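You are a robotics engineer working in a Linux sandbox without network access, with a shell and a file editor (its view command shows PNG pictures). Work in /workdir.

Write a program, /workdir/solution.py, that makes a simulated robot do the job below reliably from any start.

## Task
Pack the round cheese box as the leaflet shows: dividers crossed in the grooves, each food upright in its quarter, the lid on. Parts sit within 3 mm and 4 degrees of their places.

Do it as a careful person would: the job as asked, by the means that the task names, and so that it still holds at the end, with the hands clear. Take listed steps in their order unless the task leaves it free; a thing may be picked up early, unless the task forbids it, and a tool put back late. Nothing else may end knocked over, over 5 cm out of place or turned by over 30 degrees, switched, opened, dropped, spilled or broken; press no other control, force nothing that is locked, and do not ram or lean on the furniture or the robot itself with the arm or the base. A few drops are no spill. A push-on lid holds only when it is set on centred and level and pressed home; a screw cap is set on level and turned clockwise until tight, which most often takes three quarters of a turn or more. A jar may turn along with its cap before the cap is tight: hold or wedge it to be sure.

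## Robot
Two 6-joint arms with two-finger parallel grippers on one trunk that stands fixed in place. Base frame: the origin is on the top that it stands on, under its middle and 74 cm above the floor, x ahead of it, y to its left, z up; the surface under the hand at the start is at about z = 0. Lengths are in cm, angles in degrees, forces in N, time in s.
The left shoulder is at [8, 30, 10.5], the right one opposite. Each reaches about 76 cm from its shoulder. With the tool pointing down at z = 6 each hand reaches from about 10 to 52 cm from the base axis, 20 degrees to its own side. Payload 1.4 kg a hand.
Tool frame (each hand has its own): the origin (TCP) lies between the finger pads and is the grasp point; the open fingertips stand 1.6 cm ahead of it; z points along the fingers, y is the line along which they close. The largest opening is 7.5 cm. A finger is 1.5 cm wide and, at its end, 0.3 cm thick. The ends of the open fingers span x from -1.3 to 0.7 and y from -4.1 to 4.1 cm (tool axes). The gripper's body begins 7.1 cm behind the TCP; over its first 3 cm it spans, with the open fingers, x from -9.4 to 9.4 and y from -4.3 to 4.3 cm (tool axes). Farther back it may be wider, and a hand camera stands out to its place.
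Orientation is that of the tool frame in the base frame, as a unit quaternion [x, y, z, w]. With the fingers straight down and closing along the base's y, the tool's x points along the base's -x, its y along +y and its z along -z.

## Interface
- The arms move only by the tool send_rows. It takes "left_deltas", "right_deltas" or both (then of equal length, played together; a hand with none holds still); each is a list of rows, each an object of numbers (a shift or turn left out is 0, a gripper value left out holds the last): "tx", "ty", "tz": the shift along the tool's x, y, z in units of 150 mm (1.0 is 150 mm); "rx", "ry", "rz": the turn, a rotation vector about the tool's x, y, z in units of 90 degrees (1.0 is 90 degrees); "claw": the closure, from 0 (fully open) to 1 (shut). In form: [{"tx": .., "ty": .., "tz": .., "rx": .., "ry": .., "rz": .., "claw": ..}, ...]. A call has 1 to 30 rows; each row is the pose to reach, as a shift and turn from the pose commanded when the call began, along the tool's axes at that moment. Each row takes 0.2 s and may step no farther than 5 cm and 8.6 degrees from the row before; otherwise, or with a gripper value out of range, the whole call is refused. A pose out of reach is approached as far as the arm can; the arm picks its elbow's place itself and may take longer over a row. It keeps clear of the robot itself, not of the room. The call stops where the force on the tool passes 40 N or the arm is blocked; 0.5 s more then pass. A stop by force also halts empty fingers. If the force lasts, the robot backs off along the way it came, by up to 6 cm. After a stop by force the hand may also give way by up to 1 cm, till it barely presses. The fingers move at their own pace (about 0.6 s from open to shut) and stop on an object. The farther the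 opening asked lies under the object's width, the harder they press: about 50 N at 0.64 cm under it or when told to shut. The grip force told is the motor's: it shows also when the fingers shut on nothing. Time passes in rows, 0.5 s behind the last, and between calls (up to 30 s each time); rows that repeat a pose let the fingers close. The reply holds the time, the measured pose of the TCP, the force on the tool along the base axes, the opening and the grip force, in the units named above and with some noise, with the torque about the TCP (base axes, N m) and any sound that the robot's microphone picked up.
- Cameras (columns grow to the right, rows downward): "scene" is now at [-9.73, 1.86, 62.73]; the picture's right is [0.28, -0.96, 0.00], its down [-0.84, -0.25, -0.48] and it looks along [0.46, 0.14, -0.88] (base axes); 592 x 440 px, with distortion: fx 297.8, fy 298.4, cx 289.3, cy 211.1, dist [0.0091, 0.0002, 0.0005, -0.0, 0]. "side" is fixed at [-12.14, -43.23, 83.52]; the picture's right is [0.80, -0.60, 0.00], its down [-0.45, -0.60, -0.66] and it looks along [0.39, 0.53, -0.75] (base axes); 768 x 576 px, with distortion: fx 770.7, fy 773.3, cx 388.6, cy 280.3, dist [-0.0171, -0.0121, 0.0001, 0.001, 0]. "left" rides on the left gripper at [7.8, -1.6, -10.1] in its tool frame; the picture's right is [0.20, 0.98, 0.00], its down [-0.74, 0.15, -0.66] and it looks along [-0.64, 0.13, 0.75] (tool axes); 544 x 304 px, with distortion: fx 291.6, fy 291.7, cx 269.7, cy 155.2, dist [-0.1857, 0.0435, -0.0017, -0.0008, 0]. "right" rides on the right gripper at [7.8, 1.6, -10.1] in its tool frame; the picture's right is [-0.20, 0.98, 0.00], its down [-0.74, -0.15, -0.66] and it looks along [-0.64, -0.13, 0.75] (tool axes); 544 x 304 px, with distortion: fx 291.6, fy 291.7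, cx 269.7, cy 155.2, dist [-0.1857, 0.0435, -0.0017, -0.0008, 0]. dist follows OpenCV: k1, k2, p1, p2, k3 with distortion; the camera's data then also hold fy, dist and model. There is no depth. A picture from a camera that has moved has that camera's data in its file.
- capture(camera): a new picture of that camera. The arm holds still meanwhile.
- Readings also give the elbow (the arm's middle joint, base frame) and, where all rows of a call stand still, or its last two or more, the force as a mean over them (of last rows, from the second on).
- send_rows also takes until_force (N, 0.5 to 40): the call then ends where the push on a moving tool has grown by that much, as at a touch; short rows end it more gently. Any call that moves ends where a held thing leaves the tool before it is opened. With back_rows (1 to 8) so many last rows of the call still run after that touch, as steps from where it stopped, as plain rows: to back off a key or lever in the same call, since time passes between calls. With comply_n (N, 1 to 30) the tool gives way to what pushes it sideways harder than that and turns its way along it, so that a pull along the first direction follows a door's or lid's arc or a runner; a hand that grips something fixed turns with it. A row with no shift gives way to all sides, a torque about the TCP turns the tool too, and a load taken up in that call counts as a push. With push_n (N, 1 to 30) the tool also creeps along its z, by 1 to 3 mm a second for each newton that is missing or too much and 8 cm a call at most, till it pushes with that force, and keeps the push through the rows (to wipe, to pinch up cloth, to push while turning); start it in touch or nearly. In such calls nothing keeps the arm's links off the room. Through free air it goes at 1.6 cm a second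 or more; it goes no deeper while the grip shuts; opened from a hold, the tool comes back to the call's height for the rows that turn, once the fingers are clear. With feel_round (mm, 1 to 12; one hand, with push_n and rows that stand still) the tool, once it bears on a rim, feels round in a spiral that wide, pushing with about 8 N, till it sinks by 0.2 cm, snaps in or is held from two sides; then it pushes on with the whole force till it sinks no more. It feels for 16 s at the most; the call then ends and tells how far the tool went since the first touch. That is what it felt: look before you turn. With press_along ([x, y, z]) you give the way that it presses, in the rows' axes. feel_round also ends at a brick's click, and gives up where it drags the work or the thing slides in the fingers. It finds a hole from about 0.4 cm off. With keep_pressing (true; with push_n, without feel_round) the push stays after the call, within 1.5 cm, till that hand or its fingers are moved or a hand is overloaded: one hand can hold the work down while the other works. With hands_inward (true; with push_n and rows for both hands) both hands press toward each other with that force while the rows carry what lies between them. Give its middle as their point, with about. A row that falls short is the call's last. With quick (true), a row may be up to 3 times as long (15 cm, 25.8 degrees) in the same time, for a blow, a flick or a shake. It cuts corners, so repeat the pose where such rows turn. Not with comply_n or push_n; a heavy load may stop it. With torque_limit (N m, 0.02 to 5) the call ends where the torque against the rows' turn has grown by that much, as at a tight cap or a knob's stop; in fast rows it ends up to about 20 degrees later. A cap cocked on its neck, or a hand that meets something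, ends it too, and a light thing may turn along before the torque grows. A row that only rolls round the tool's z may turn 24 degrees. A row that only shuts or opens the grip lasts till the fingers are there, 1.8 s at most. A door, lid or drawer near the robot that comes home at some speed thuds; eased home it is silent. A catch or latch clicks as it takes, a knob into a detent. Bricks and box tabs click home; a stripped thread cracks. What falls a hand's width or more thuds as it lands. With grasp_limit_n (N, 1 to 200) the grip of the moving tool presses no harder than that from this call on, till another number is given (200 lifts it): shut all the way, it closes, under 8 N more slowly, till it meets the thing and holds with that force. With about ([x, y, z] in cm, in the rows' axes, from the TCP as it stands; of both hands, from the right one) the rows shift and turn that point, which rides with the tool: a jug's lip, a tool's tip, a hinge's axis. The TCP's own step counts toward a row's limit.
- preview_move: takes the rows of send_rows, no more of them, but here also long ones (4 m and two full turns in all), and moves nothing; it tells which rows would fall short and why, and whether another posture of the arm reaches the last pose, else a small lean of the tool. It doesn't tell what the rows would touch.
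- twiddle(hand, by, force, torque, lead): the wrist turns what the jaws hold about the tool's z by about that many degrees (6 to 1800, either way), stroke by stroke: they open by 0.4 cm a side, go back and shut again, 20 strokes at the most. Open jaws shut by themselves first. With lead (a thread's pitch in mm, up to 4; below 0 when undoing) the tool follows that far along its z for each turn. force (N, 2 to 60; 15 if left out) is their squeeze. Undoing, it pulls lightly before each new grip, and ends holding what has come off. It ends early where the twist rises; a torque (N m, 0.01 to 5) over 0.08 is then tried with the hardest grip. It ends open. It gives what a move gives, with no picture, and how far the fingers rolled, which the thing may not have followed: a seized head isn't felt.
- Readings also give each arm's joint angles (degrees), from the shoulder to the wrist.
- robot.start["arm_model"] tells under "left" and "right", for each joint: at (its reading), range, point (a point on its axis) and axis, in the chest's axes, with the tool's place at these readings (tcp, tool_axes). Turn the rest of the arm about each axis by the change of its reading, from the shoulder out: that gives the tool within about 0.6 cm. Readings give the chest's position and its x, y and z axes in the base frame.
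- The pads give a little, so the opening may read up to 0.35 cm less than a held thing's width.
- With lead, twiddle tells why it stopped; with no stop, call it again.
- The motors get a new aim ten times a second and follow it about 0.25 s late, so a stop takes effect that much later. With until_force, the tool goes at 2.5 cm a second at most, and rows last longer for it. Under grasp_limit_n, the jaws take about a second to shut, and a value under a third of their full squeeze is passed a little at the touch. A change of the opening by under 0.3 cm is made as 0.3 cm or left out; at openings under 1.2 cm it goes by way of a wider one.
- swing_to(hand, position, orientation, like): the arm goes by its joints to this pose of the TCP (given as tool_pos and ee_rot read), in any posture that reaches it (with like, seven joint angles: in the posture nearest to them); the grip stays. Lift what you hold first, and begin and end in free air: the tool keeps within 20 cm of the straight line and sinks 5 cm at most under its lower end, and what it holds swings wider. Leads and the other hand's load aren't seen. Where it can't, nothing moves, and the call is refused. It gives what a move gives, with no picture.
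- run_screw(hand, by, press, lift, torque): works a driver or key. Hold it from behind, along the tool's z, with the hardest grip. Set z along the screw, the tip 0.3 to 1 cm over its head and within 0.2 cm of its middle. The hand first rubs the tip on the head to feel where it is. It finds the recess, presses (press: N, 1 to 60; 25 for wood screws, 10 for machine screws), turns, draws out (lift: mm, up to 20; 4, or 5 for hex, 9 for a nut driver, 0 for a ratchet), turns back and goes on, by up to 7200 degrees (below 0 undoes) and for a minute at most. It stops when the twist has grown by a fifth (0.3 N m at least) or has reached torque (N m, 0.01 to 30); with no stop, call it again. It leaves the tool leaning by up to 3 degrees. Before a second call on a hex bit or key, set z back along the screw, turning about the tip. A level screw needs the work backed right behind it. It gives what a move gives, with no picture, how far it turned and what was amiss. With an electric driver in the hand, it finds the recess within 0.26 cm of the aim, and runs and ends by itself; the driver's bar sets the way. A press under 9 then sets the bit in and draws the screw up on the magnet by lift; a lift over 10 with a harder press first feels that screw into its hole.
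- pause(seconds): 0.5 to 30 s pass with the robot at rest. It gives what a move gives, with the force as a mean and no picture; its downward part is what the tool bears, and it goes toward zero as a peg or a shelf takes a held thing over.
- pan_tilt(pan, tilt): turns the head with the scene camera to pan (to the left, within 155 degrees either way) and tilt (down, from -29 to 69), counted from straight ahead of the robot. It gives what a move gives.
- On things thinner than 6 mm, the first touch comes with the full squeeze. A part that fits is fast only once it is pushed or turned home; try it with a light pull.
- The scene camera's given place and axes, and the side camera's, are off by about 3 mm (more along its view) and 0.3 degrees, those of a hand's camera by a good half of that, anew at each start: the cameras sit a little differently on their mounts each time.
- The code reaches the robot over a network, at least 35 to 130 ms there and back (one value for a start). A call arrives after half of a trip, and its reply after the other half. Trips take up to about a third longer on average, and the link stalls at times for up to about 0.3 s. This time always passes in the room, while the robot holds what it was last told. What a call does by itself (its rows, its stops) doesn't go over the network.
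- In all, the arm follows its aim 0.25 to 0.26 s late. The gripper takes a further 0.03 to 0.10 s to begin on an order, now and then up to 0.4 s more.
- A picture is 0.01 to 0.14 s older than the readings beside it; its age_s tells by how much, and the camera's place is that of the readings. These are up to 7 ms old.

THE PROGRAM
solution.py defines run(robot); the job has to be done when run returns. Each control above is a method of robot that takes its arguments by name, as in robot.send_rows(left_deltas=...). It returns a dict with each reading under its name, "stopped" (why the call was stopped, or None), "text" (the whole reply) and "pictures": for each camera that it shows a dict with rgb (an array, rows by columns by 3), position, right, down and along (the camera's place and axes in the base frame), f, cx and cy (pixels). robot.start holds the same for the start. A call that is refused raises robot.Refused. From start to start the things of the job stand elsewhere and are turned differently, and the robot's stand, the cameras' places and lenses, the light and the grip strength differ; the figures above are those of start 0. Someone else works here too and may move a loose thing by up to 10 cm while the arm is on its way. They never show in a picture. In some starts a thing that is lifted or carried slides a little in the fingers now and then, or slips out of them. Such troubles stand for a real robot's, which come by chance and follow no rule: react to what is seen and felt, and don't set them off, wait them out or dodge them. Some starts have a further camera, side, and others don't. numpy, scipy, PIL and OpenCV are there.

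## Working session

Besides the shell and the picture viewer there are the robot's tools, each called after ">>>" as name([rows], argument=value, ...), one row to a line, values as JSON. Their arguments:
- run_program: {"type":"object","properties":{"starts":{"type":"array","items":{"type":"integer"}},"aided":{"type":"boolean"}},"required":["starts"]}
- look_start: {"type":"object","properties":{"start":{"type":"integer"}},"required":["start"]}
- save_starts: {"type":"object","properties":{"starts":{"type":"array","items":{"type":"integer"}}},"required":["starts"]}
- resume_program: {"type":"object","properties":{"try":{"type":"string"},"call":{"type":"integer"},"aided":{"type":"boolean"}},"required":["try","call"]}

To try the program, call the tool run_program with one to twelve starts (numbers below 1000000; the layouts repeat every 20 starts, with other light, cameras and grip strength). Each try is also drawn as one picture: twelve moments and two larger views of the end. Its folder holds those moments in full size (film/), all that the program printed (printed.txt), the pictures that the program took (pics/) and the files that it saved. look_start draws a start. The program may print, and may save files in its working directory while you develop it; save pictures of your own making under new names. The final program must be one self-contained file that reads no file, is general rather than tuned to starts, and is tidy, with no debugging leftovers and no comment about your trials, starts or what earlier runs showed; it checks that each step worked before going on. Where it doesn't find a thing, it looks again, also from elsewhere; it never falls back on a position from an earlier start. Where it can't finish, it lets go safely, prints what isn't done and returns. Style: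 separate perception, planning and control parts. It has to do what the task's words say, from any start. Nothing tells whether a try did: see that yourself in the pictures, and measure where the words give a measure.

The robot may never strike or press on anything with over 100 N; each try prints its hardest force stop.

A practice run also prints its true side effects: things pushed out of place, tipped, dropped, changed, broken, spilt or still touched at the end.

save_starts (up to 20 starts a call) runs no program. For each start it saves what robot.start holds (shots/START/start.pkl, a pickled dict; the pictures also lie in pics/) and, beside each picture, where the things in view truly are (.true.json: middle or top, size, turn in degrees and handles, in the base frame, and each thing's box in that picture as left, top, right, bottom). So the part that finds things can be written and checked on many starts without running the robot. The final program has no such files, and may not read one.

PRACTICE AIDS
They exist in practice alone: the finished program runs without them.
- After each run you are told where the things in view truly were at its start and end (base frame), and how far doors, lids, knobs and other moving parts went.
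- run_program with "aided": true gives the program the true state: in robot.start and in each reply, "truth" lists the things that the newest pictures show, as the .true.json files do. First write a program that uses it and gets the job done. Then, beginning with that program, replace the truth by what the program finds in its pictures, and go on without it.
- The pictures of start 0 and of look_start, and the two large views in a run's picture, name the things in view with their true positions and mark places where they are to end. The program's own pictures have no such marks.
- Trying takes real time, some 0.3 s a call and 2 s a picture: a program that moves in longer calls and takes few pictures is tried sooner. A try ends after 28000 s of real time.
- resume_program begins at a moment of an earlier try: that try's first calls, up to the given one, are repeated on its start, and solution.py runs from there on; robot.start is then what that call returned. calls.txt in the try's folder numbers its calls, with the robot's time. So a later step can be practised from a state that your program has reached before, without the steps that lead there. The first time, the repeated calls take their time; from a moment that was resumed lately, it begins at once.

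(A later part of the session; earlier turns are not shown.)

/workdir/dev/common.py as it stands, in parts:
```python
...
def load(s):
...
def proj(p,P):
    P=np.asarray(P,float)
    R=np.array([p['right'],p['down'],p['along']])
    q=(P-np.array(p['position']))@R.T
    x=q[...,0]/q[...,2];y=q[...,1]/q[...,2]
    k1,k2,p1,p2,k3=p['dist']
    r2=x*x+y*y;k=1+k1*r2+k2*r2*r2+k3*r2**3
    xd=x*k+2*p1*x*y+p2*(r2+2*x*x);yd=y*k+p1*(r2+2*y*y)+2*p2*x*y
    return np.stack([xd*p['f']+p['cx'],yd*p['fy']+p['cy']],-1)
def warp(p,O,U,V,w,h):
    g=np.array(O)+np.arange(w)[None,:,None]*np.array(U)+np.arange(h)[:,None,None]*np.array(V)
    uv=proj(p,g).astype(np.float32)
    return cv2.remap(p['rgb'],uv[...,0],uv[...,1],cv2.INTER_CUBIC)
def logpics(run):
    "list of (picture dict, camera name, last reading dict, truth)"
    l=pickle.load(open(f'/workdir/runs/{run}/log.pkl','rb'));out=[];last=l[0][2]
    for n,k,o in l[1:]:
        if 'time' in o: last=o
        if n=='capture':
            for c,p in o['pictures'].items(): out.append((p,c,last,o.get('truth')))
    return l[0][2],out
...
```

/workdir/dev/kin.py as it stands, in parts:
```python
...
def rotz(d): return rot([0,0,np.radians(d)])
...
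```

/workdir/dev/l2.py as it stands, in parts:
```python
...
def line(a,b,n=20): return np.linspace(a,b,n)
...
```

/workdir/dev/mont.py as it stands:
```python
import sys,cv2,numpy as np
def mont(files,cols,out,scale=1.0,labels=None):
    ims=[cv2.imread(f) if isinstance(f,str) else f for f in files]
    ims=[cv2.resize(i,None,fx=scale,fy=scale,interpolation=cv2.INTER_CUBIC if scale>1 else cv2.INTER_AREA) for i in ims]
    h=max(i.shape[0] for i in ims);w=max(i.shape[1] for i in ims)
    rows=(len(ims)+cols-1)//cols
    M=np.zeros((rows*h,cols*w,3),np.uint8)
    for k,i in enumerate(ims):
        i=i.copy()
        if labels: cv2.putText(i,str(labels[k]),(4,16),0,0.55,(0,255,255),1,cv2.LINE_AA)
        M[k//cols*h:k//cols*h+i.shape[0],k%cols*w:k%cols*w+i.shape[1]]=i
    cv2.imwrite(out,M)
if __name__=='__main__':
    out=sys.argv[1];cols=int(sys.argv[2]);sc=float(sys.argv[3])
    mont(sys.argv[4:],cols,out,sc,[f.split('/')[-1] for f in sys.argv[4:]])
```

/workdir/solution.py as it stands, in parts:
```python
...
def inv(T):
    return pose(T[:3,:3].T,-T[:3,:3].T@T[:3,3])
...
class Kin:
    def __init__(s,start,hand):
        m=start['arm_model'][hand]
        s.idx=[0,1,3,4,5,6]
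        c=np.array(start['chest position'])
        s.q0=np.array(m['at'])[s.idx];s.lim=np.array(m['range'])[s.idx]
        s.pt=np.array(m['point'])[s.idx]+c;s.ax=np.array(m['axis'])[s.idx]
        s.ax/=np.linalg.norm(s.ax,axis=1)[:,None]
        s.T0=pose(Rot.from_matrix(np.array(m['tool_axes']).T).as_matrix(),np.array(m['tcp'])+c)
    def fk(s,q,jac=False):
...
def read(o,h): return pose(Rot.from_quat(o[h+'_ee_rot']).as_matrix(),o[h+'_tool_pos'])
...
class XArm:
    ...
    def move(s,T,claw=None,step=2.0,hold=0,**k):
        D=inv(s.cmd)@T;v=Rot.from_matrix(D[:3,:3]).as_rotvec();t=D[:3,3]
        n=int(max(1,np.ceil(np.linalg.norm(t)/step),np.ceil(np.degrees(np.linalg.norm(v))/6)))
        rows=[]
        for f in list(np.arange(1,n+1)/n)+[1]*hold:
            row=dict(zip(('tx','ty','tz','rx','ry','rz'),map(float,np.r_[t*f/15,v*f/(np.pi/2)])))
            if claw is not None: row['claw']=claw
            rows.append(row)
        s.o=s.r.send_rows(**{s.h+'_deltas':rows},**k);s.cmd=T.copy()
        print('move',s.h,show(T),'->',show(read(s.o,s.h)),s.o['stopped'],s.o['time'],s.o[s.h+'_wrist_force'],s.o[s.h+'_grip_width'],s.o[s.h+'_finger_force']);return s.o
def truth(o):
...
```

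View /workdir/start0/pics/000_side.png

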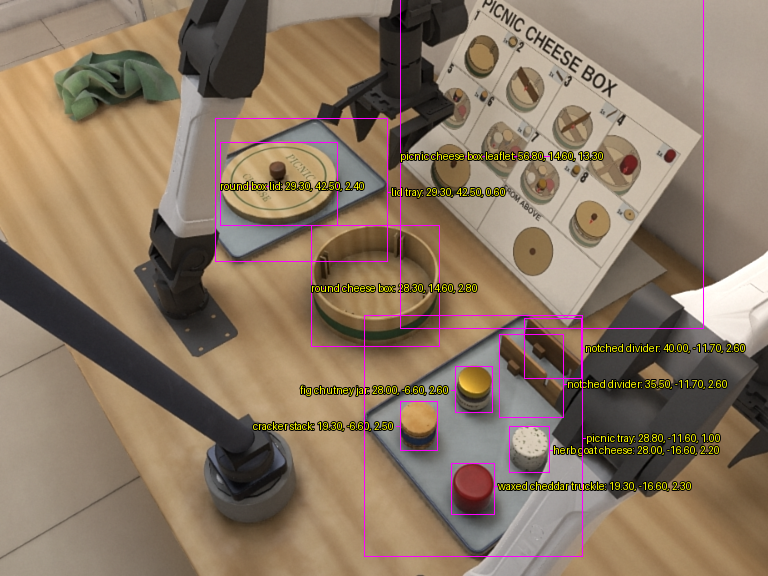

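View /workdir/start0/pics/000_scene.png

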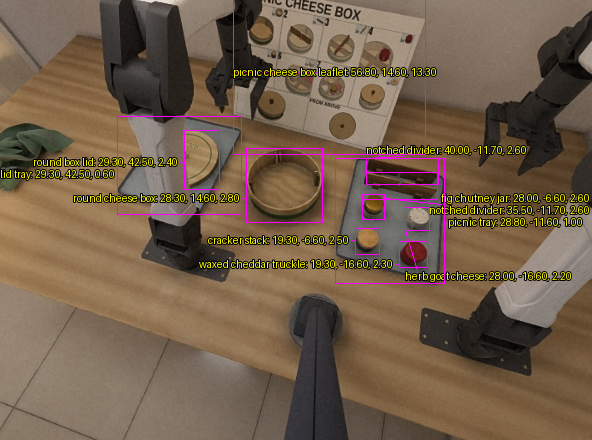

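```bash
cd /workdir/dev; cat ../runs/005_start3/out.txt | cut -c1-220; python - <<'E'
from common import *
from mont import mont
ims=[]
for s in range(20):
    d,th=load(s);p=d['pictures']['scene']
    ims.append(warp(p,(60,68,3),(0,-.25,0),(-.25,0,0),400,220)[...,::-1])
mont(ims,4,'m0.png',1,list(range(20)))
E
```

```text
swing left [20.00 1.00 9.00 | y-50.0 p15.0 r0.0] -> [20.13 0.76 8.95 | y-49.9 p14.8 r-0.3] None 1.5
every row is in reach
[20.08 0.75 8.94 | y-50.1 p14.9 r-0.3]
[20.08 0.75 8.93 | y-50.1 p14.9 r-0.3]
[20.08 0.75 8.93 | y-50.1 p14.9 r-0.3]
move left [20.10 1.00 9.00 | y-50.0 p15.0 r0.0] -> [20.08 0.76 8.93 | y-50.1 p14.9 r-0.3] None 5.4 [1.0, -1.6, 0.3] 7.5 0.0
    [20.09 0.76 8.92 | y-50.1 p14.9 r-0.3]
move left [20.20 1.00 9.00 | y-50.0 p15.0 r0.0] -> [20.14 0.80 8.93 | y-49.9 p14.8 r-0.3] None 7.2 [0.9, -1.5, 0.0] 7.5 0.1
    [20.14 0.80 8.93 | y-49.9 p14.8 r-0.3]
move left [20.20 1.10 9.00 | y-50.0 p15.0 r0.0] -> [20.15 0.89 8.96 | y-49.9 p14.8 r-0.3] None 9.1 [-0.1, -1.7, -0.1] 7.5 0.0
    [20.15 0.89 8.96 | y-49.9 p14.8 r-0.3]
move left [20.20 1.10 9.10 | y-50.0 p15.0 r0.0] -> [20.15 0.89 8.96 | y-49.9 p14.8 r-0.3] None 10.9 [0.8, -1.4, 0.5] 7.5 0.0
    [20.15 0.90 8.96 | y-49.9 p14.8 r-0.3]
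move left [20.00 1.00 9.00 | y-50.0 p15.0 r0.0] -> [20.03 0.87 8.95 | y-50.0 p14.9 r-0.2] None 12.7 [1.9, -0.7, -0.2] 7.5 0.0
    [20.03 0.87 8.95 | y-50.0 p14.9 r-0.2]
move left [19.95 1.00 9.00 | y-50.0 p15.0 r0.0] -> [20.00 0.86 8.95 | y-50.0 p14.8 r-0.2] None 14.5 [1.3, -0.2, 1.0] 7.5 0.0
    [19.99 0.86 8.95 | y-50.0 p14.8 r-0.2]
move left [20.00 1.00 9.00 | y-50.0 p15.0 r0.0] -> [20.02 0.95 8.90 | y-50.0 p14.8 r0.1] None 17.3 [-0.1, -0.2, 0.4] 0.0 43.8
move left [20.00 1.00 3.50 | y-50.0 p15.0 r0.0] -> [19.98 0.94 3.75 | y-49.9 p15.1 r-0.1] None 18.9 [-0.2, -0.7, 1.0] 0.0 43.4
move left [20.00 1.00 0.50 | y-50.0 p15.0 r0.0] -> [19.90 0.87 1.69 | y-50.0 p15.0 r-0.1] stopped in row 9 (left hand): the force on the tool changed by as much as was asked; the commanded pose now lies on the row's line
['right_tool_pos: [39.68, -29.61, 12.18]', 'right_ee_rot: [-0.001, 1.0, 0.003, -0.013]']
[19.96 0.91 1.72 | y-49.9 p15.0 r-0.1]
move left [20.00 1.00 0.40 | y-50.0 p15.0 r0.0] -> [19.96 0.91 1.71 | y-49.9 p15.0 r-0.1] None 23.6 [-0.6, 0.6, 1.2] 0.0 43.4
move left [20.00 1.00 0.30 | y-50.0 p15.0 r0.0] -> [19.95 0.90 1.71 | y-49.9 p15.0 r-0.1] None 25.0 [0.4, -0.2, 2.4] 0.0 43.6
move left [20.00 1.00 0.20 | y-50.0 p15.0 r0.0] -> [19.97 0.91 1.70 | y-49.9 p15.0 r-0.1] None 26.4 [-0.2, -0.5, 1.5] 0.0 43.8
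move left [20.00 1.00 0.10 | y-50.0 p15.0 r0.0] -> [19.95 0.90 1.70 | y-49.9 p15.0 r-0.1] None 27.7 [-0.6, -1.5, 3.4] 0.0 43.5
move left [20.00 1.00 0.00 | y-50.0 p15.0 r0.0] -> [19.95 0.90 1.70 | y-50.0 p15.0 r-0.1] None 29.1 [0.4, -1.2, 3.7] 0.0 43.6
move left [20.00 1.00 3.00 | y-50.0 p15.0 r0.0] -> [19.93 1.05 3.82 | y-50.0 p14.6 r0.1] None 30.8 [-0.7, -0.6, -1.2] 0.0 43.9
move left [19.93 1.05 -1.18 | y-50.0 p14.6 r0.1] -> [19.92 1.08 1.70 | y-50.0 p14.7 r0.0] stopped in row 13 (left hand): the force on the tool changed by as much as was asked; the commanded pose now lies on the row's lin
['right_tool_pos: [39.68, -29.61, 12.18]', 'right_ee_rot: [-0.001, 1.0, 0.003, -0.013]']
move left [19.93 1.05 1.82 | y-50.0 p14.6 r0.1] -> [19.90 1.08 4.31 | y-50.0 p14.6 r0.1] None 35.8 [0.3, -0.2, -0.7] 0.0 43.5
```

View /workdir/dev/m0.png

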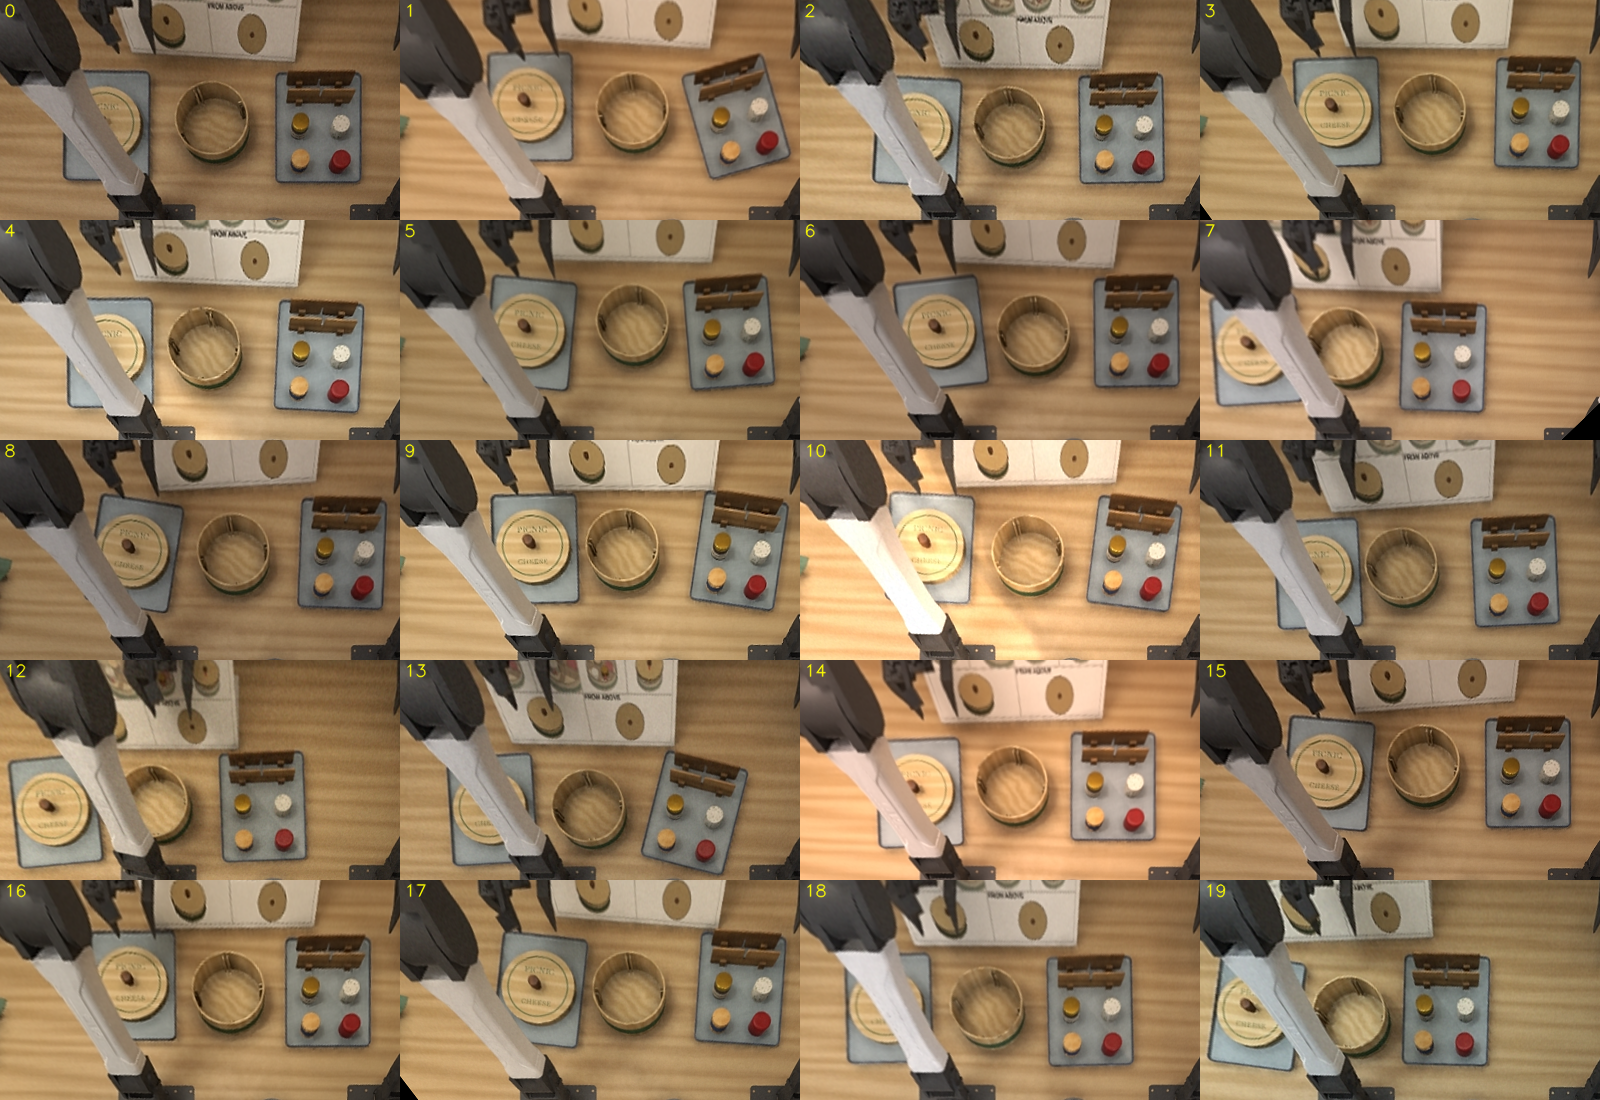

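```bash
cd /workdir/dev; cat > c1.py <<'E'
from common import *
from kin import *
np.set_printoptions(precision=2,suppress=True,linewidth=200)
MIX=np.array([[.3,1,0],[.55,-1,1],[.15,0,-1]])
def tone(p): return np.log(cv2.GaussianBlur(p['rgb'].astype(np.float32),(0,0),.6)+20)@MIX
R={}
for s in range(20):
    d,th=load(s)
    for cam in ('scene','side'):
        if cam not in d['pictures']: continue
        p=d['pictures'][cam];t=tone(p).astype(np.float32)
        def at(P):
            uv=proj(p,np.array(P))[None].astype(np.float32);return np.median(cv2.remap(t,uv[...,0],uv[...,1],cv2.INTER_LINEAR)[0],0)
        g=np.mgrid[0:50:2,-40:60:2,0:1].reshape(3,-1).T
        uv=proj(p,g);g=g[(uv>0).all(1)&(uv<p['rgb'].shape[1::-1]).all(1)]
        ref=at(g);R.setdefault((cam,'ref'),[]).append(ref)
        a=np.arange(12)*np.pi/6;o=np.c_[np.cos(a),np.sin(a),0*a]
        for n,x in th.items():
            c=np.array(x['centre']);top=np.r_[c[:2],x['foot_top_z'][1]]
            if 'divider' in n:
                P=c+np.array([[-.2,y,z] for y in (-7,-3,3,7) for z in (.8,1.5)])@rotz(x['yaw']+90).T
            elif n=='round cheese box': P=np.r_[c[:2],.4]+o*3+[2,0,0]
            elif n=='round box lid': P=np.r_[c[:2],2]+o*6
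            elif n=='picnic tray': P=np.r_[c[:2],.4]+o*1.2-[5,0,0]
            elif n=='lid tray': continue
            elif 'leaflet' in n: P=np.array([[c[0]-9,c[1]+y,1.] for y in range(-18,0)])
            else: P=top+o*1.0
            R.setdefault((cam,n),[]).append(at(P)-ref)
for k,v in R.items():
    v=np.array(v);print(k[0],k[1].ljust(28),np.median(v,0),np.percentile(v,5,axis=0),np.percentile(v,95,axis=0))
print('hand cameras')
R={}
for run in ('002_start0','003_start11','004_start1','004_start3','004_start14'):
    st,P=logpics(run)
    for p,c,last,_ in P:
        if c=='scene': continue
        t=tone(p).reshape(-1,3);w=t[(t[:,1]>.1)&(t[:,2]>.1)&(t[:,0]>4.2)]
        R.setdefault((run,c),[]).append(np.median(w,0))
for k,v in R.items(): print(k,len(v),np.median(v,0),np.std(v,0))
E
python c1.py
```

```text
scene ref                          [4.99 0.18 0.3 ] [4.82 0.16 0.27] [5.22 0.22 0.33]
scene round cheese box             [0.08 0.01 0.05] [ 0.03 -0.01  0.03] [0.21 0.02 0.07]
scene notched divider A            [-0.57  0.09  0.1 ] [-0.69  0.07  0.07] [-0.49  0.11  0.12]
scene notched divider B            [-0.87  0.11  0.06] [-0.92  0.09  0.04] [-0.77  0.14  0.13]
scene waxed cheddar truckle        [-0.67  0.8  -0.23] [-0.77  0.57 -0.24] [-0.46  0.85 -0.21]
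scene cracker stack                [0.15 0.08 0.18] [0.04 0.05 0.16] [0.19 0.1  0.19]
scene herb goat cheese             [ 0.36 -0.11 -0.17] [ 0.31 -0.13 -0.19] [ 0.4  -0.1  -0.17]
scene fig chutney jar              [-0.31  0.12  0.62] [-0.38  0.11  0.58] [-0.2   0.13  0.64]
scene round box lid                [ 0.21 -0.03  0.02] [ 0.18 -0.09 -0.18] [ 0.34 -0.01  0.04]
scene picnic cheese box leaflet    [ 0.19 -0.1  -0.18] [ 0.09 -0.11 -0.19] [ 0.25 -0.08 -0.17]
scene picnic tray                  [ 0.05 -0.19 -0.26] [-0.02 -0.2  -0.27] [ 0.09 -0.18 -0.24]
side ref                          [4.99 0.16 0.28] [4.94 0.11 0.24] [5.15 0.21 0.33]
side round cheese box             [0.06 0.01 0.06] [-0.07 -0.09 -0.2 ] [0.24 0.04 0.11]
side notched divider A            [-0.6   0.08  0.07] [-0.73 -0.02 -0.08] [-0.18  0.11  0.12]
side notched divider B            [-0.79  0.08 -0.  ] [-0.91 -0.03 -0.14] [-0.57  0.12  0.09]
side waxed cheddar truckle        [-0.62  0.67 -0.22] [-0.71  0.49 -0.25] [-0.44  0.85 -0.18]
side cracker stack                [0.14 0.08 0.18] [0.06 0.07 0.16] [0.19 0.11 0.22]
side herb goat cheese             [ 0.35 -0.1  -0.17] [ 0.19 -0.13 -0.24] [ 0.4  -0.09 -0.14]
side fig chutney jar              [-0.29  0.11  0.62] [-0.65  0.09  0.46] [-0.02  0.13  0.68]
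side round box lid                [ 0.22 -0.01  0.04] [ 0.19 -0.03  0.02] [0.3  0.01 0.06]
side picnic cheese box leaflet    [ 0.18 -0.09 -0.18] [-0.73 -0.11 -0.22] [ 0.24 -0.05 -0.14]
side picnic tray                  [ 0.08 -0.17 -0.24] [ 0.   -0.2  -0.26] [0.13 0.06 0.11]
hand cameras
('002_start0', 'left') 13 [4.9  0.19 0.3 ] [0.07 0.02 0.04]
('002_start0', 'right') 5 [4.91 0.21 0.31] [0.09 0.01 0.01]
('003_start11', 'left') 10 [4.78 0.19 0.3 ] [0.06 0.02 0.05]
('003_start11', 'right') 4 [4.92 0.21 0.3 ] [0.03 0.   0.  ]
('003_start11', 'side') 4 [5.07 0.18 0.29] [0. 0. 0.]
('004_start1', 'left') 19 [5.05 0.17 0.32] [0.06 0.   0.  ]
('004_start1', 'right') 18 [5.03 0.2  0.31] [0.06 0.01 0.01]
('004_start3', 'left') 19 [4.95 0.2  0.35] [0.05 0.01 0.01]
('004_start3', 'right') 18 [5.06 0.21 0.34] [0.05 0.01 0.01]
('004_start14', 'left') 19 [5.16 0.25 0.34] [0.06 0.01 0.01]
('004_start14', 'right') 15 [5.16 0.24 0.35] [0.05 0.02 0.01]
```

```bash
cd /workdir/dev; python - <<'E'
from common import *
from mont import mont
st,P=logpics('004_start3')
print(len(P))
ims=[p['rgb'][...,::-1] for p,c,l,t in P if c!='scene']
mont(ims[::3][:12],3,'m0.png',1)
E
```

```text
39
```

View /workdir/dev/m0.png

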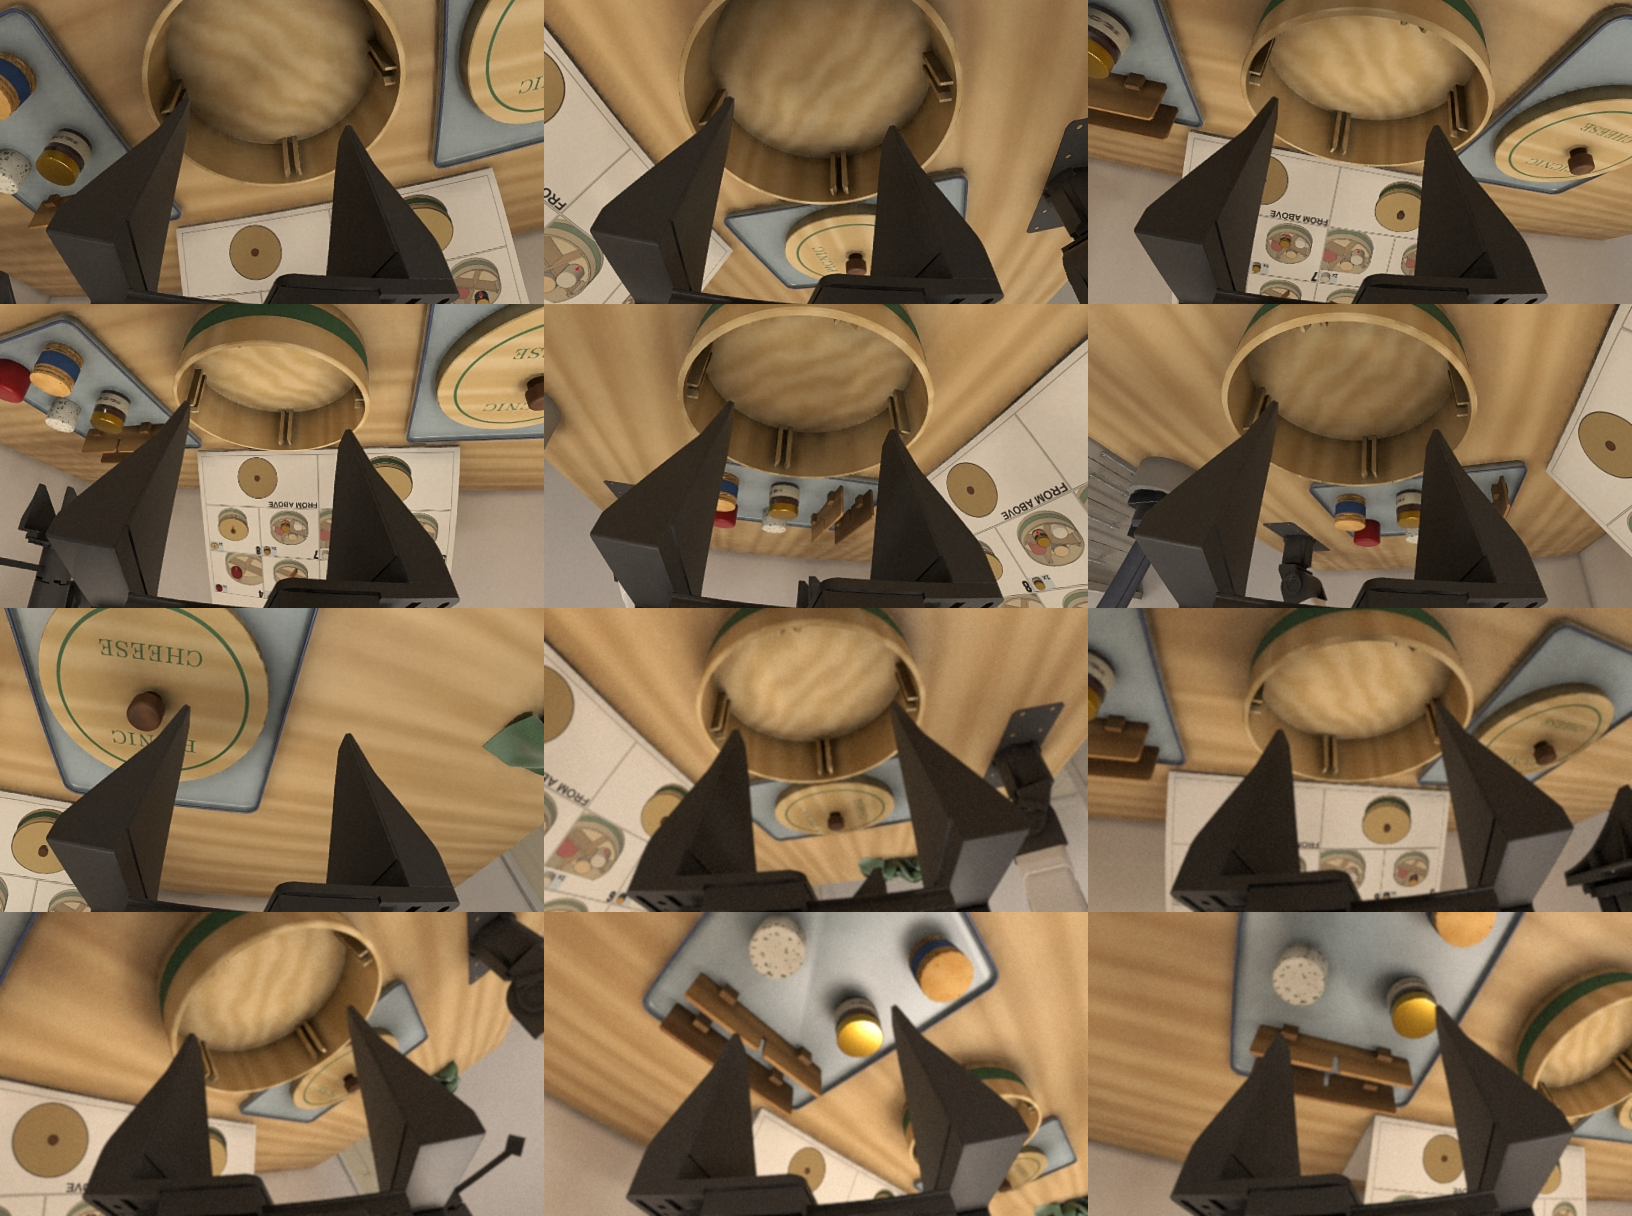

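```bash
cd /workdir/dev; python - <<'E'
from common import *
from mont import mont
ims=[]
for s in (7,12,19,13,1,0,18,4,16):
    d,th=load(s);p=d['pictures']['scene']
    im=warp(p,(80,110,0),(0,-.4,0),(-.4,0,0),500,250)[...,::-1].copy()
    for y in (-70,-60,-50,60,80): cv2.line(im,(int((110-y)/.4),0),(int((110-y)/.4),250),(0,255,255),1)
    ims.append(im)
mont(ims,3,'m0.png',1,(7,12,19,13,1,0,18,4,16))
E
```

```text
(no output)
```

View /workdir/dev/m0.png

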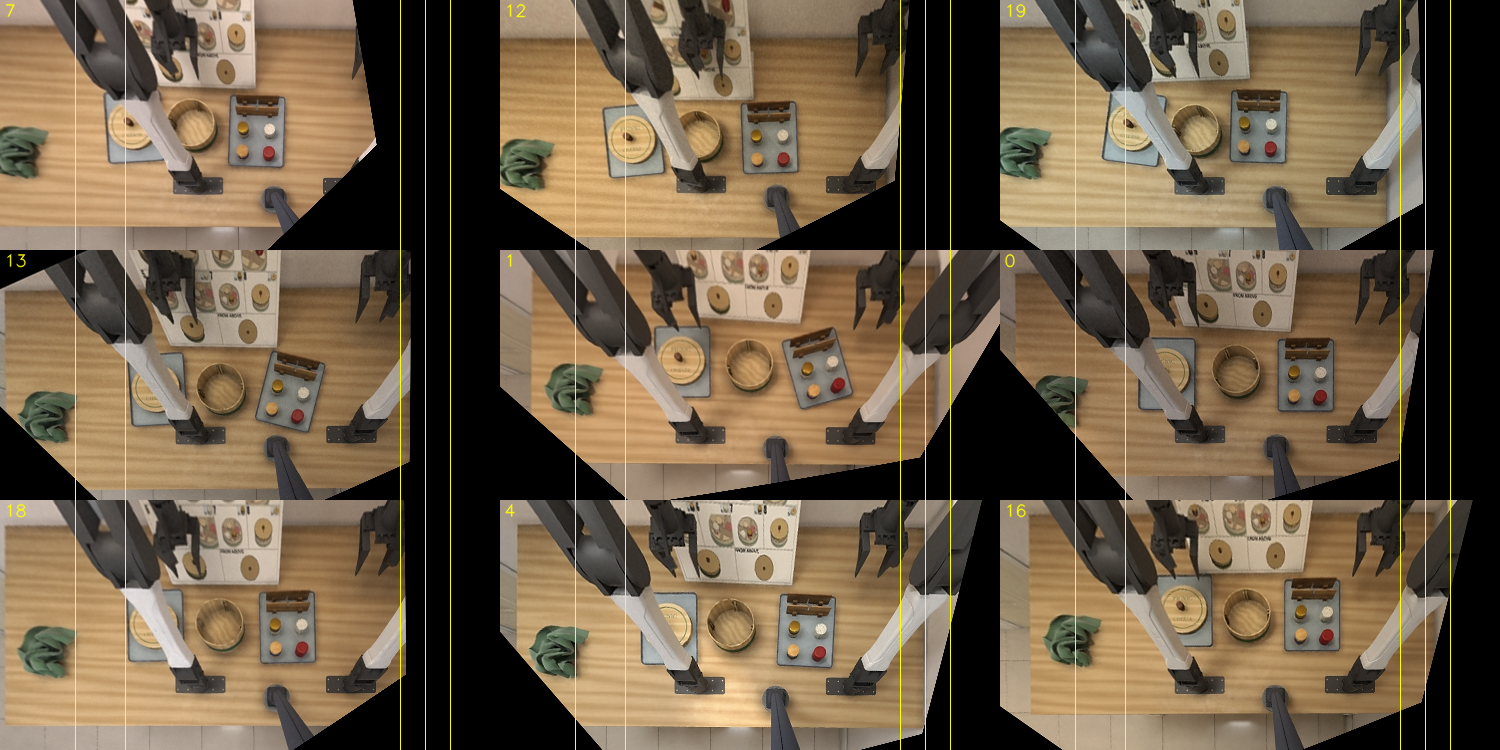

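```bash
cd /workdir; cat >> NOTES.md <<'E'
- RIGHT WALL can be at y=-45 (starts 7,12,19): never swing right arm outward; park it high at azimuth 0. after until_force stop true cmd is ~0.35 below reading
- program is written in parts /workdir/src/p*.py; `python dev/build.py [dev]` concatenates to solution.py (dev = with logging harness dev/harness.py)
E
mkdir -p src; cd src
cat > p0_geometry.py <<'E'
"""Pack the round cheese box: two crossed dividers, four foods, then the lid.

The file has these parts:
  geometry    poses and rotations
  models      the shapes of the arms and of the things
  perception  edge fits in the pictures, fused into one belief about things and arm errors
  planning    grips, viewpoints and routes that are in reach and clear of everything
  control     moving one arm and its fingers
  job         the steps of the leaflet, each checked, and recovery from setbacks

Lengths are in cm, angles in degrees, forces in N. Poses are 4 x 4 matrices, or stacks of them.
"""
from collections import namedtuple

import cv2
import numpy as np
from scipy.spatial.transform import Rotation

HANDS = ("left", "right")


class Setback(Exception):
    """A step did not work out; the job looks around again and retries."""


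# ======================================================================================
# Geometry
# ======================================================================================

X, Y, Z = np.eye(3)


def unit(v):
    return v / (np.linalg.norm(v, axis=-1, keepdims=True) + 1e-12)


def dot(a, b):
    return (a * b).sum(-1)


def wrap(angle, period=360):
    return (angle + period / 2) % period - period / 2


def heading(v):
    return np.degrees(np.arctan2(v[..., 1], v[..., 0]))


def level(angle):
    """The level unit vector with this heading."""
    a = np.radians(angle)
    return np.stack([np.cos(a), np.sin(a), np.zeros_like(a)], -1)


def rotation(vector):
    vector = np.asarray(vector, float)
    matrices = Rotation.from_rotvec(vector.reshape(-1, 3), degrees=True).as_matrix()
    return matrices.reshape(vector.shape[:-1] + (3, 3))


def about(axis, angle):
    return rotation(np.multiply.outer(angle, axis))


def pose(R=np.eye(3), p=(0, 0, 0)):
    R, p = np.asarray(R, float), np.asarray(p, float)
    T = np.zeros(np.broadcast_shapes(R.shape[:-2], p.shape[:-1]) + (4, 4))
    T[..., :3, :3], T[..., :3, 3], T[..., 3, 3] = R, p, 1
    return T


def invert(T):
    R = np.swapaxes(T[..., :3, :3], -1, -2)
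    return pose(R, -dot(R, T[..., None, :3, 3]))


def apply(T, points):
    return points @ np.swapaxes(T[..., :3, :3], -1, -2) + T[..., None, :3, 3]


def twist(x):
    """The pose given by a shift and a rotation vector."""
    return pose(rotation(x[..., 3:]), x[..., :3])


def untwist(T):
    turn = Rotation.from_matrix(T[..., :3, :3].reshape(-1, 3, 3)).as_rotvec(degrees=True)
    return np.concatenate([T[..., :3, 3], turn.reshape(T.shape[:-2] + (3,))], -1)


def raised(T, height):
    return pose(p=np.multiply.outer(height, Z)) @ T


def tilt_of(T):
    return np.degrees(np.arccos(np.clip(T[2, 2], -1, 1)))


def grid(*axes):
    """All combinations of the values, as one array per axis."""
    return [a.ravel() for a in np.meshgrid(*axes, indexing="ij")]


FINGERS_DOWN = np.diag([-1.0, 1.0, -1.0])


def tool_pose(p, yaw, pitch, roll=0.0):
    """The hand's camera looks towards yaw; a positive pitch points the fingers that way too."""
    return pose(about(Z, yaw) @ about(-Y, pitch) @ about(X, roll) @ FINGERS_DOWN, p)


def tool_angles(T):
    R = T[..., :3, :3] @ FINGERS_DOWN
    return (heading(R[..., 0]), np.degrees(np.arcsin(R[..., 2, 0])),
            np.degrees(np.arctan2(R[..., 2, 1], R[..., 2, 2])))


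def read_tool(reply, hand):
    return pose(Rotation.from_quat(reply[hand + "_ee_rot"]).as_matrix(), reply[hand + "_tool_pos"])


def read_camera(picture):
    axes = np.array([picture["right"], picture["down"], picture["along"]]).T
    return pose(Rotation.from_matrix(axes).as_matrix(), picture["position"])


E
cat > p1_models.py <<'E'
# ======================================================================================
# Models: the arms
# ======================================================================================

MAX_OPENING = 7.5
# Cross sections of a finger in the tool frame: z, x of its back, x of its front, thickness.
FINGER = np.array([(1.6, 0.6, -0.5, 0.3), (-0.9, 0.65, -3.1, 0.75), (-3.0, 0.7, -5.8, 1.5),
                   (-5.5, 0.7, -9.0, 2.3), (-9.0, 0.7, -9.0, 2.3)])
PALM = np.array([(x, y, z) for x in (0.7, -3, -6, -9.5) for y in (-5, -2.5, 0, 2.5, 5)
                 for z in (-6.5, -9)])


def finger_corners(z, opening):
    """Corners of both fingers' cross sections at the heights z, indexed [finger, height, corner]."""
    back, front, thick = (np.interp(z, FINGER[::-1, 0], FINGER[::-1, k]) for k in (1, 2, 3))
    return np.array([[(x, side * (opening / 2 + y), z) for x in (back, front) for y in (0 * z, thick)]
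                     for side in (-1, 1)]).transpose(0, 3, 1, 2)


class Linkage:
    """Closed-form kinematics of one arm: a turning base, three pitch joints, a side and a roll joint."""

    MIN_BEND = 22

    def __init__(self, start, hand):
        model, used = start["arm_model"][hand], [0, 1, 3, 4, 5, 6]
        points = np.array(model["point"])[used] + start["chest position"]
        axes = np.array(model["axis"])[used]
        tool = pose(np.array(model["tool_axes"]).T, np.add(model["tcp"], start["chest position"]))
        wrist = points[5] + axes[5] * dot(points[4] - points[5], axes[5])
        self.wrist = apply(invert(tool), wrist[None])[0]
        self.base = points[0] * (1, 1, 0)
        self.shoulder = np.linalg.norm((points[1] - points[0])[:2]), points[1, 2]
        self.lengths = np.linalg.norm(np.diff([*points[1:4], wrist], axis=0), axis=1)
        zero = self.solve(tool)[0] - np.array(model["at"])[used]
        self.limits = np.array(model["range"])[used] + zero[:, None]
        self.limits[0] = -120, 120
        self.limits[2, 0] = self.MIN_BEND
        self.mount = invert(read_tool(start, hand)) @ read_camera(start["pictures"][hand])

    def solve(self, T):
        """Joint angles, a point on each joint's axis, and the axes, for the tool pose T."""
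        upper, fore, short = self.lengths
        wrist = T[..., :3, :3] @ self.wrist + T[..., :3, 3]
        out = unit((wrist - self.base) * (1, 1, 0))
        across, fingers = np.cross(Z, out), T[..., :3, 2]
        down = unit(fingers - across * dot(fingers, across)[..., None])
        side_axis = np.cross(down, across)
        shoulder = self.base + out * self.shoulder[0] + Z * self.shoulder[1]
        knuckle = wrist - short * down
        span = np.linalg.norm(knuckle - shoulder, axis=-1)
        bend = np.arccos(np.clip((span ** 2 - upper ** 2 - fore ** 2) / (2 * upper * fore), -1, 1))
        lean = (np.arctan2(dot(knuckle - shoulder, out), (knuckle - shoulder)[..., 2])
                - np.arctan2(fore * np.sin(bend), upper + fore * np.cos(bend)))
        elbow = shoulder + upper * (out * np.sin(lean)[..., None] + Z * np.cos(lean)[..., None])
        dip = np.pi - np.arctan2(dot(down, out), -down[..., 2])
        angles = np.stack([np.arctan2(out[..., 1], out[..., 0]), lean, bend, dip - lean - bend,
                           np.arcsin(dot(fingers, across)),
                           np.arctan2(dot(side_axis, T[..., :3, 1]), -dot(side_axis, T[..., :3, 0]))], -1)
        points = np.stack(np.broadcast_arrays(self.base, shoulder, elbow, knuckle, wrist, wrist), -2)
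        axes = np.stack(np.broadcast_arrays(Z, across, across, across, side_axis, fingers), -2)
        return np.degrees(angles), points, axes

    def slack(self, T):
        """Degrees left to the nearest joint limit; negative when T is out of reach."""
        angles = self.solve(T)[0]
        return np.minimum(angles - self.limits[:, 0], self.limits[:, 1] - angles).min(-1)

    def gravity(self, T):
        """Rough torque (N m) of the arm's weight about each joint."""
        _, points, axes = self.solve(T)
        hand = T[:3, :3] @ (self.wrist + 4.6 * Z) + T[:3, 3]
        loads = [((points[1] + points[2]) / 2, 0.8, 1), (points[2], 0.5, 1),
                 ((points[2] + points[3]) / 2, 0.6, 2), (points[3], 0.4, 2), (hand, 0.9, 5)]
        return sum(dot(axes, np.cross(centre - points, -0.0981 * mass * Z)) * (np.arange(6) <= joint)
                   for centre, mass, joint in loads)

    def links(self, T):
        """Centres and radii of a chain of balls that covers the arm, the hand's motor and its camera."""
        points = self.solve(T)[1]
        motor, stalk, camera = np.moveaxis(apply(T, np.array(
            [self.wrist + 5.5 * Z, self.mount[:3, 3] * (0.4, 0.5, 1.1), self.mount[:3, 3]])), -2, 0)
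        chain = [(points[..., 0, :] + 6 * Z, 5.5)]
        for a, b, count, radius in ((1, 2, 5, 4.8), (2, 3, 5, 4.5), (3, 4, 2, 4.0)):
            chain += [(points[..., a, :] + (points[..., b, :] - points[..., a, :]) * k / count, radius)
                      for k in range(count)]
        chain += [(points[..., 4, :], 4.0), (motor, 3.5), (stalk, 2.0), (camera, 2.3)]
        return np.stack([c for c, _ in chain], -2), np.array([r for _, r in chain])

    def balls(self, T, opening):
        """The same for the whole arm, with points along the edges of its fingers."""
        centres, radii = self.links(T)
        heights = np.r_[np.arange(1.6, -2.5, -0.4), -3, -4, -5.5]
        hand = np.vstack([finger_corners(heights, opening).reshape(-1, 3), PALM])
        sizes = np.r_[np.zeros(len(hand) - len(PALM)), np.full(len(PALM), 0.8)]
        return np.concatenate([apply(T, hand), centres], -2), np.r_[sizes, radii]


# ======================================================================================
# Models: the things
# ======================================================================================
# A thing's frame has its origin under its middle, z up. Colours are "tones": the logarithms of
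# brightness, of red over green and of green over blue, less those of the wooden table.
# An edge is a row of: point, tangent, a direction across it, and the way the tone changes in
# that direction (zero if it may change in any way).
# A patch is a row of: point, tone, tolerance.

ANY, BRIGHTER, GREENER, YELLOWER = np.array([(0, 0, 0), (1, 0, 0), (-0.45, -0.89, 0), (0.5, 0.4, 0.77)])
WOOD = (0.0, 0.0, 0.0, 0.4, 0.06, 0.09)
TRAY_FLOOR = 0.4


def edges_along(points, tangents, across, change):
    return np.hstack(np.broadcast_arrays(points, tangents, np.array(across, float), change))


def line_edges(a, b, count, across, change):
    a, b = np.array(a, float), np.array(b, float)
    return edges_along(a + np.outer((np.arange(count) + 0.5) / count, b - a), unit(b - a), across, change)


def spokes(count):
    return level((np.arange(count) + 0.5) * 360 / count)


def ring_edges(out, radius, z, across, change):
    return edges_along(out * radius + z * Z, np.cross(Z, out), across, change)


def facing(out, eye, radius):
    """The spokes on the side of a cylinder that the eye sees squarely."""
    return out[out @ eye > radius + 0.2 * np.hypot(*eye[:2])]


def drum_edges(eye, radius, low, high, fillet, count=40, top=True, foot=True):
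    """The outline of an upright cylinder with rounded rims."""
    out, rows = spokes(count), []
    far = out @ eye < radius
    for z, arc, wanted in ((high - fillet, out[far], top), (low + fillet, out[~far], foot)):
        if wanted:
            core, tangent = arc * (radius - fillet) + z * Z, np.cross(Z, arc)
            normal = unit(np.cross(tangent, eye - core))
            normal *= np.sign(dot(normal, arc))[:, None]
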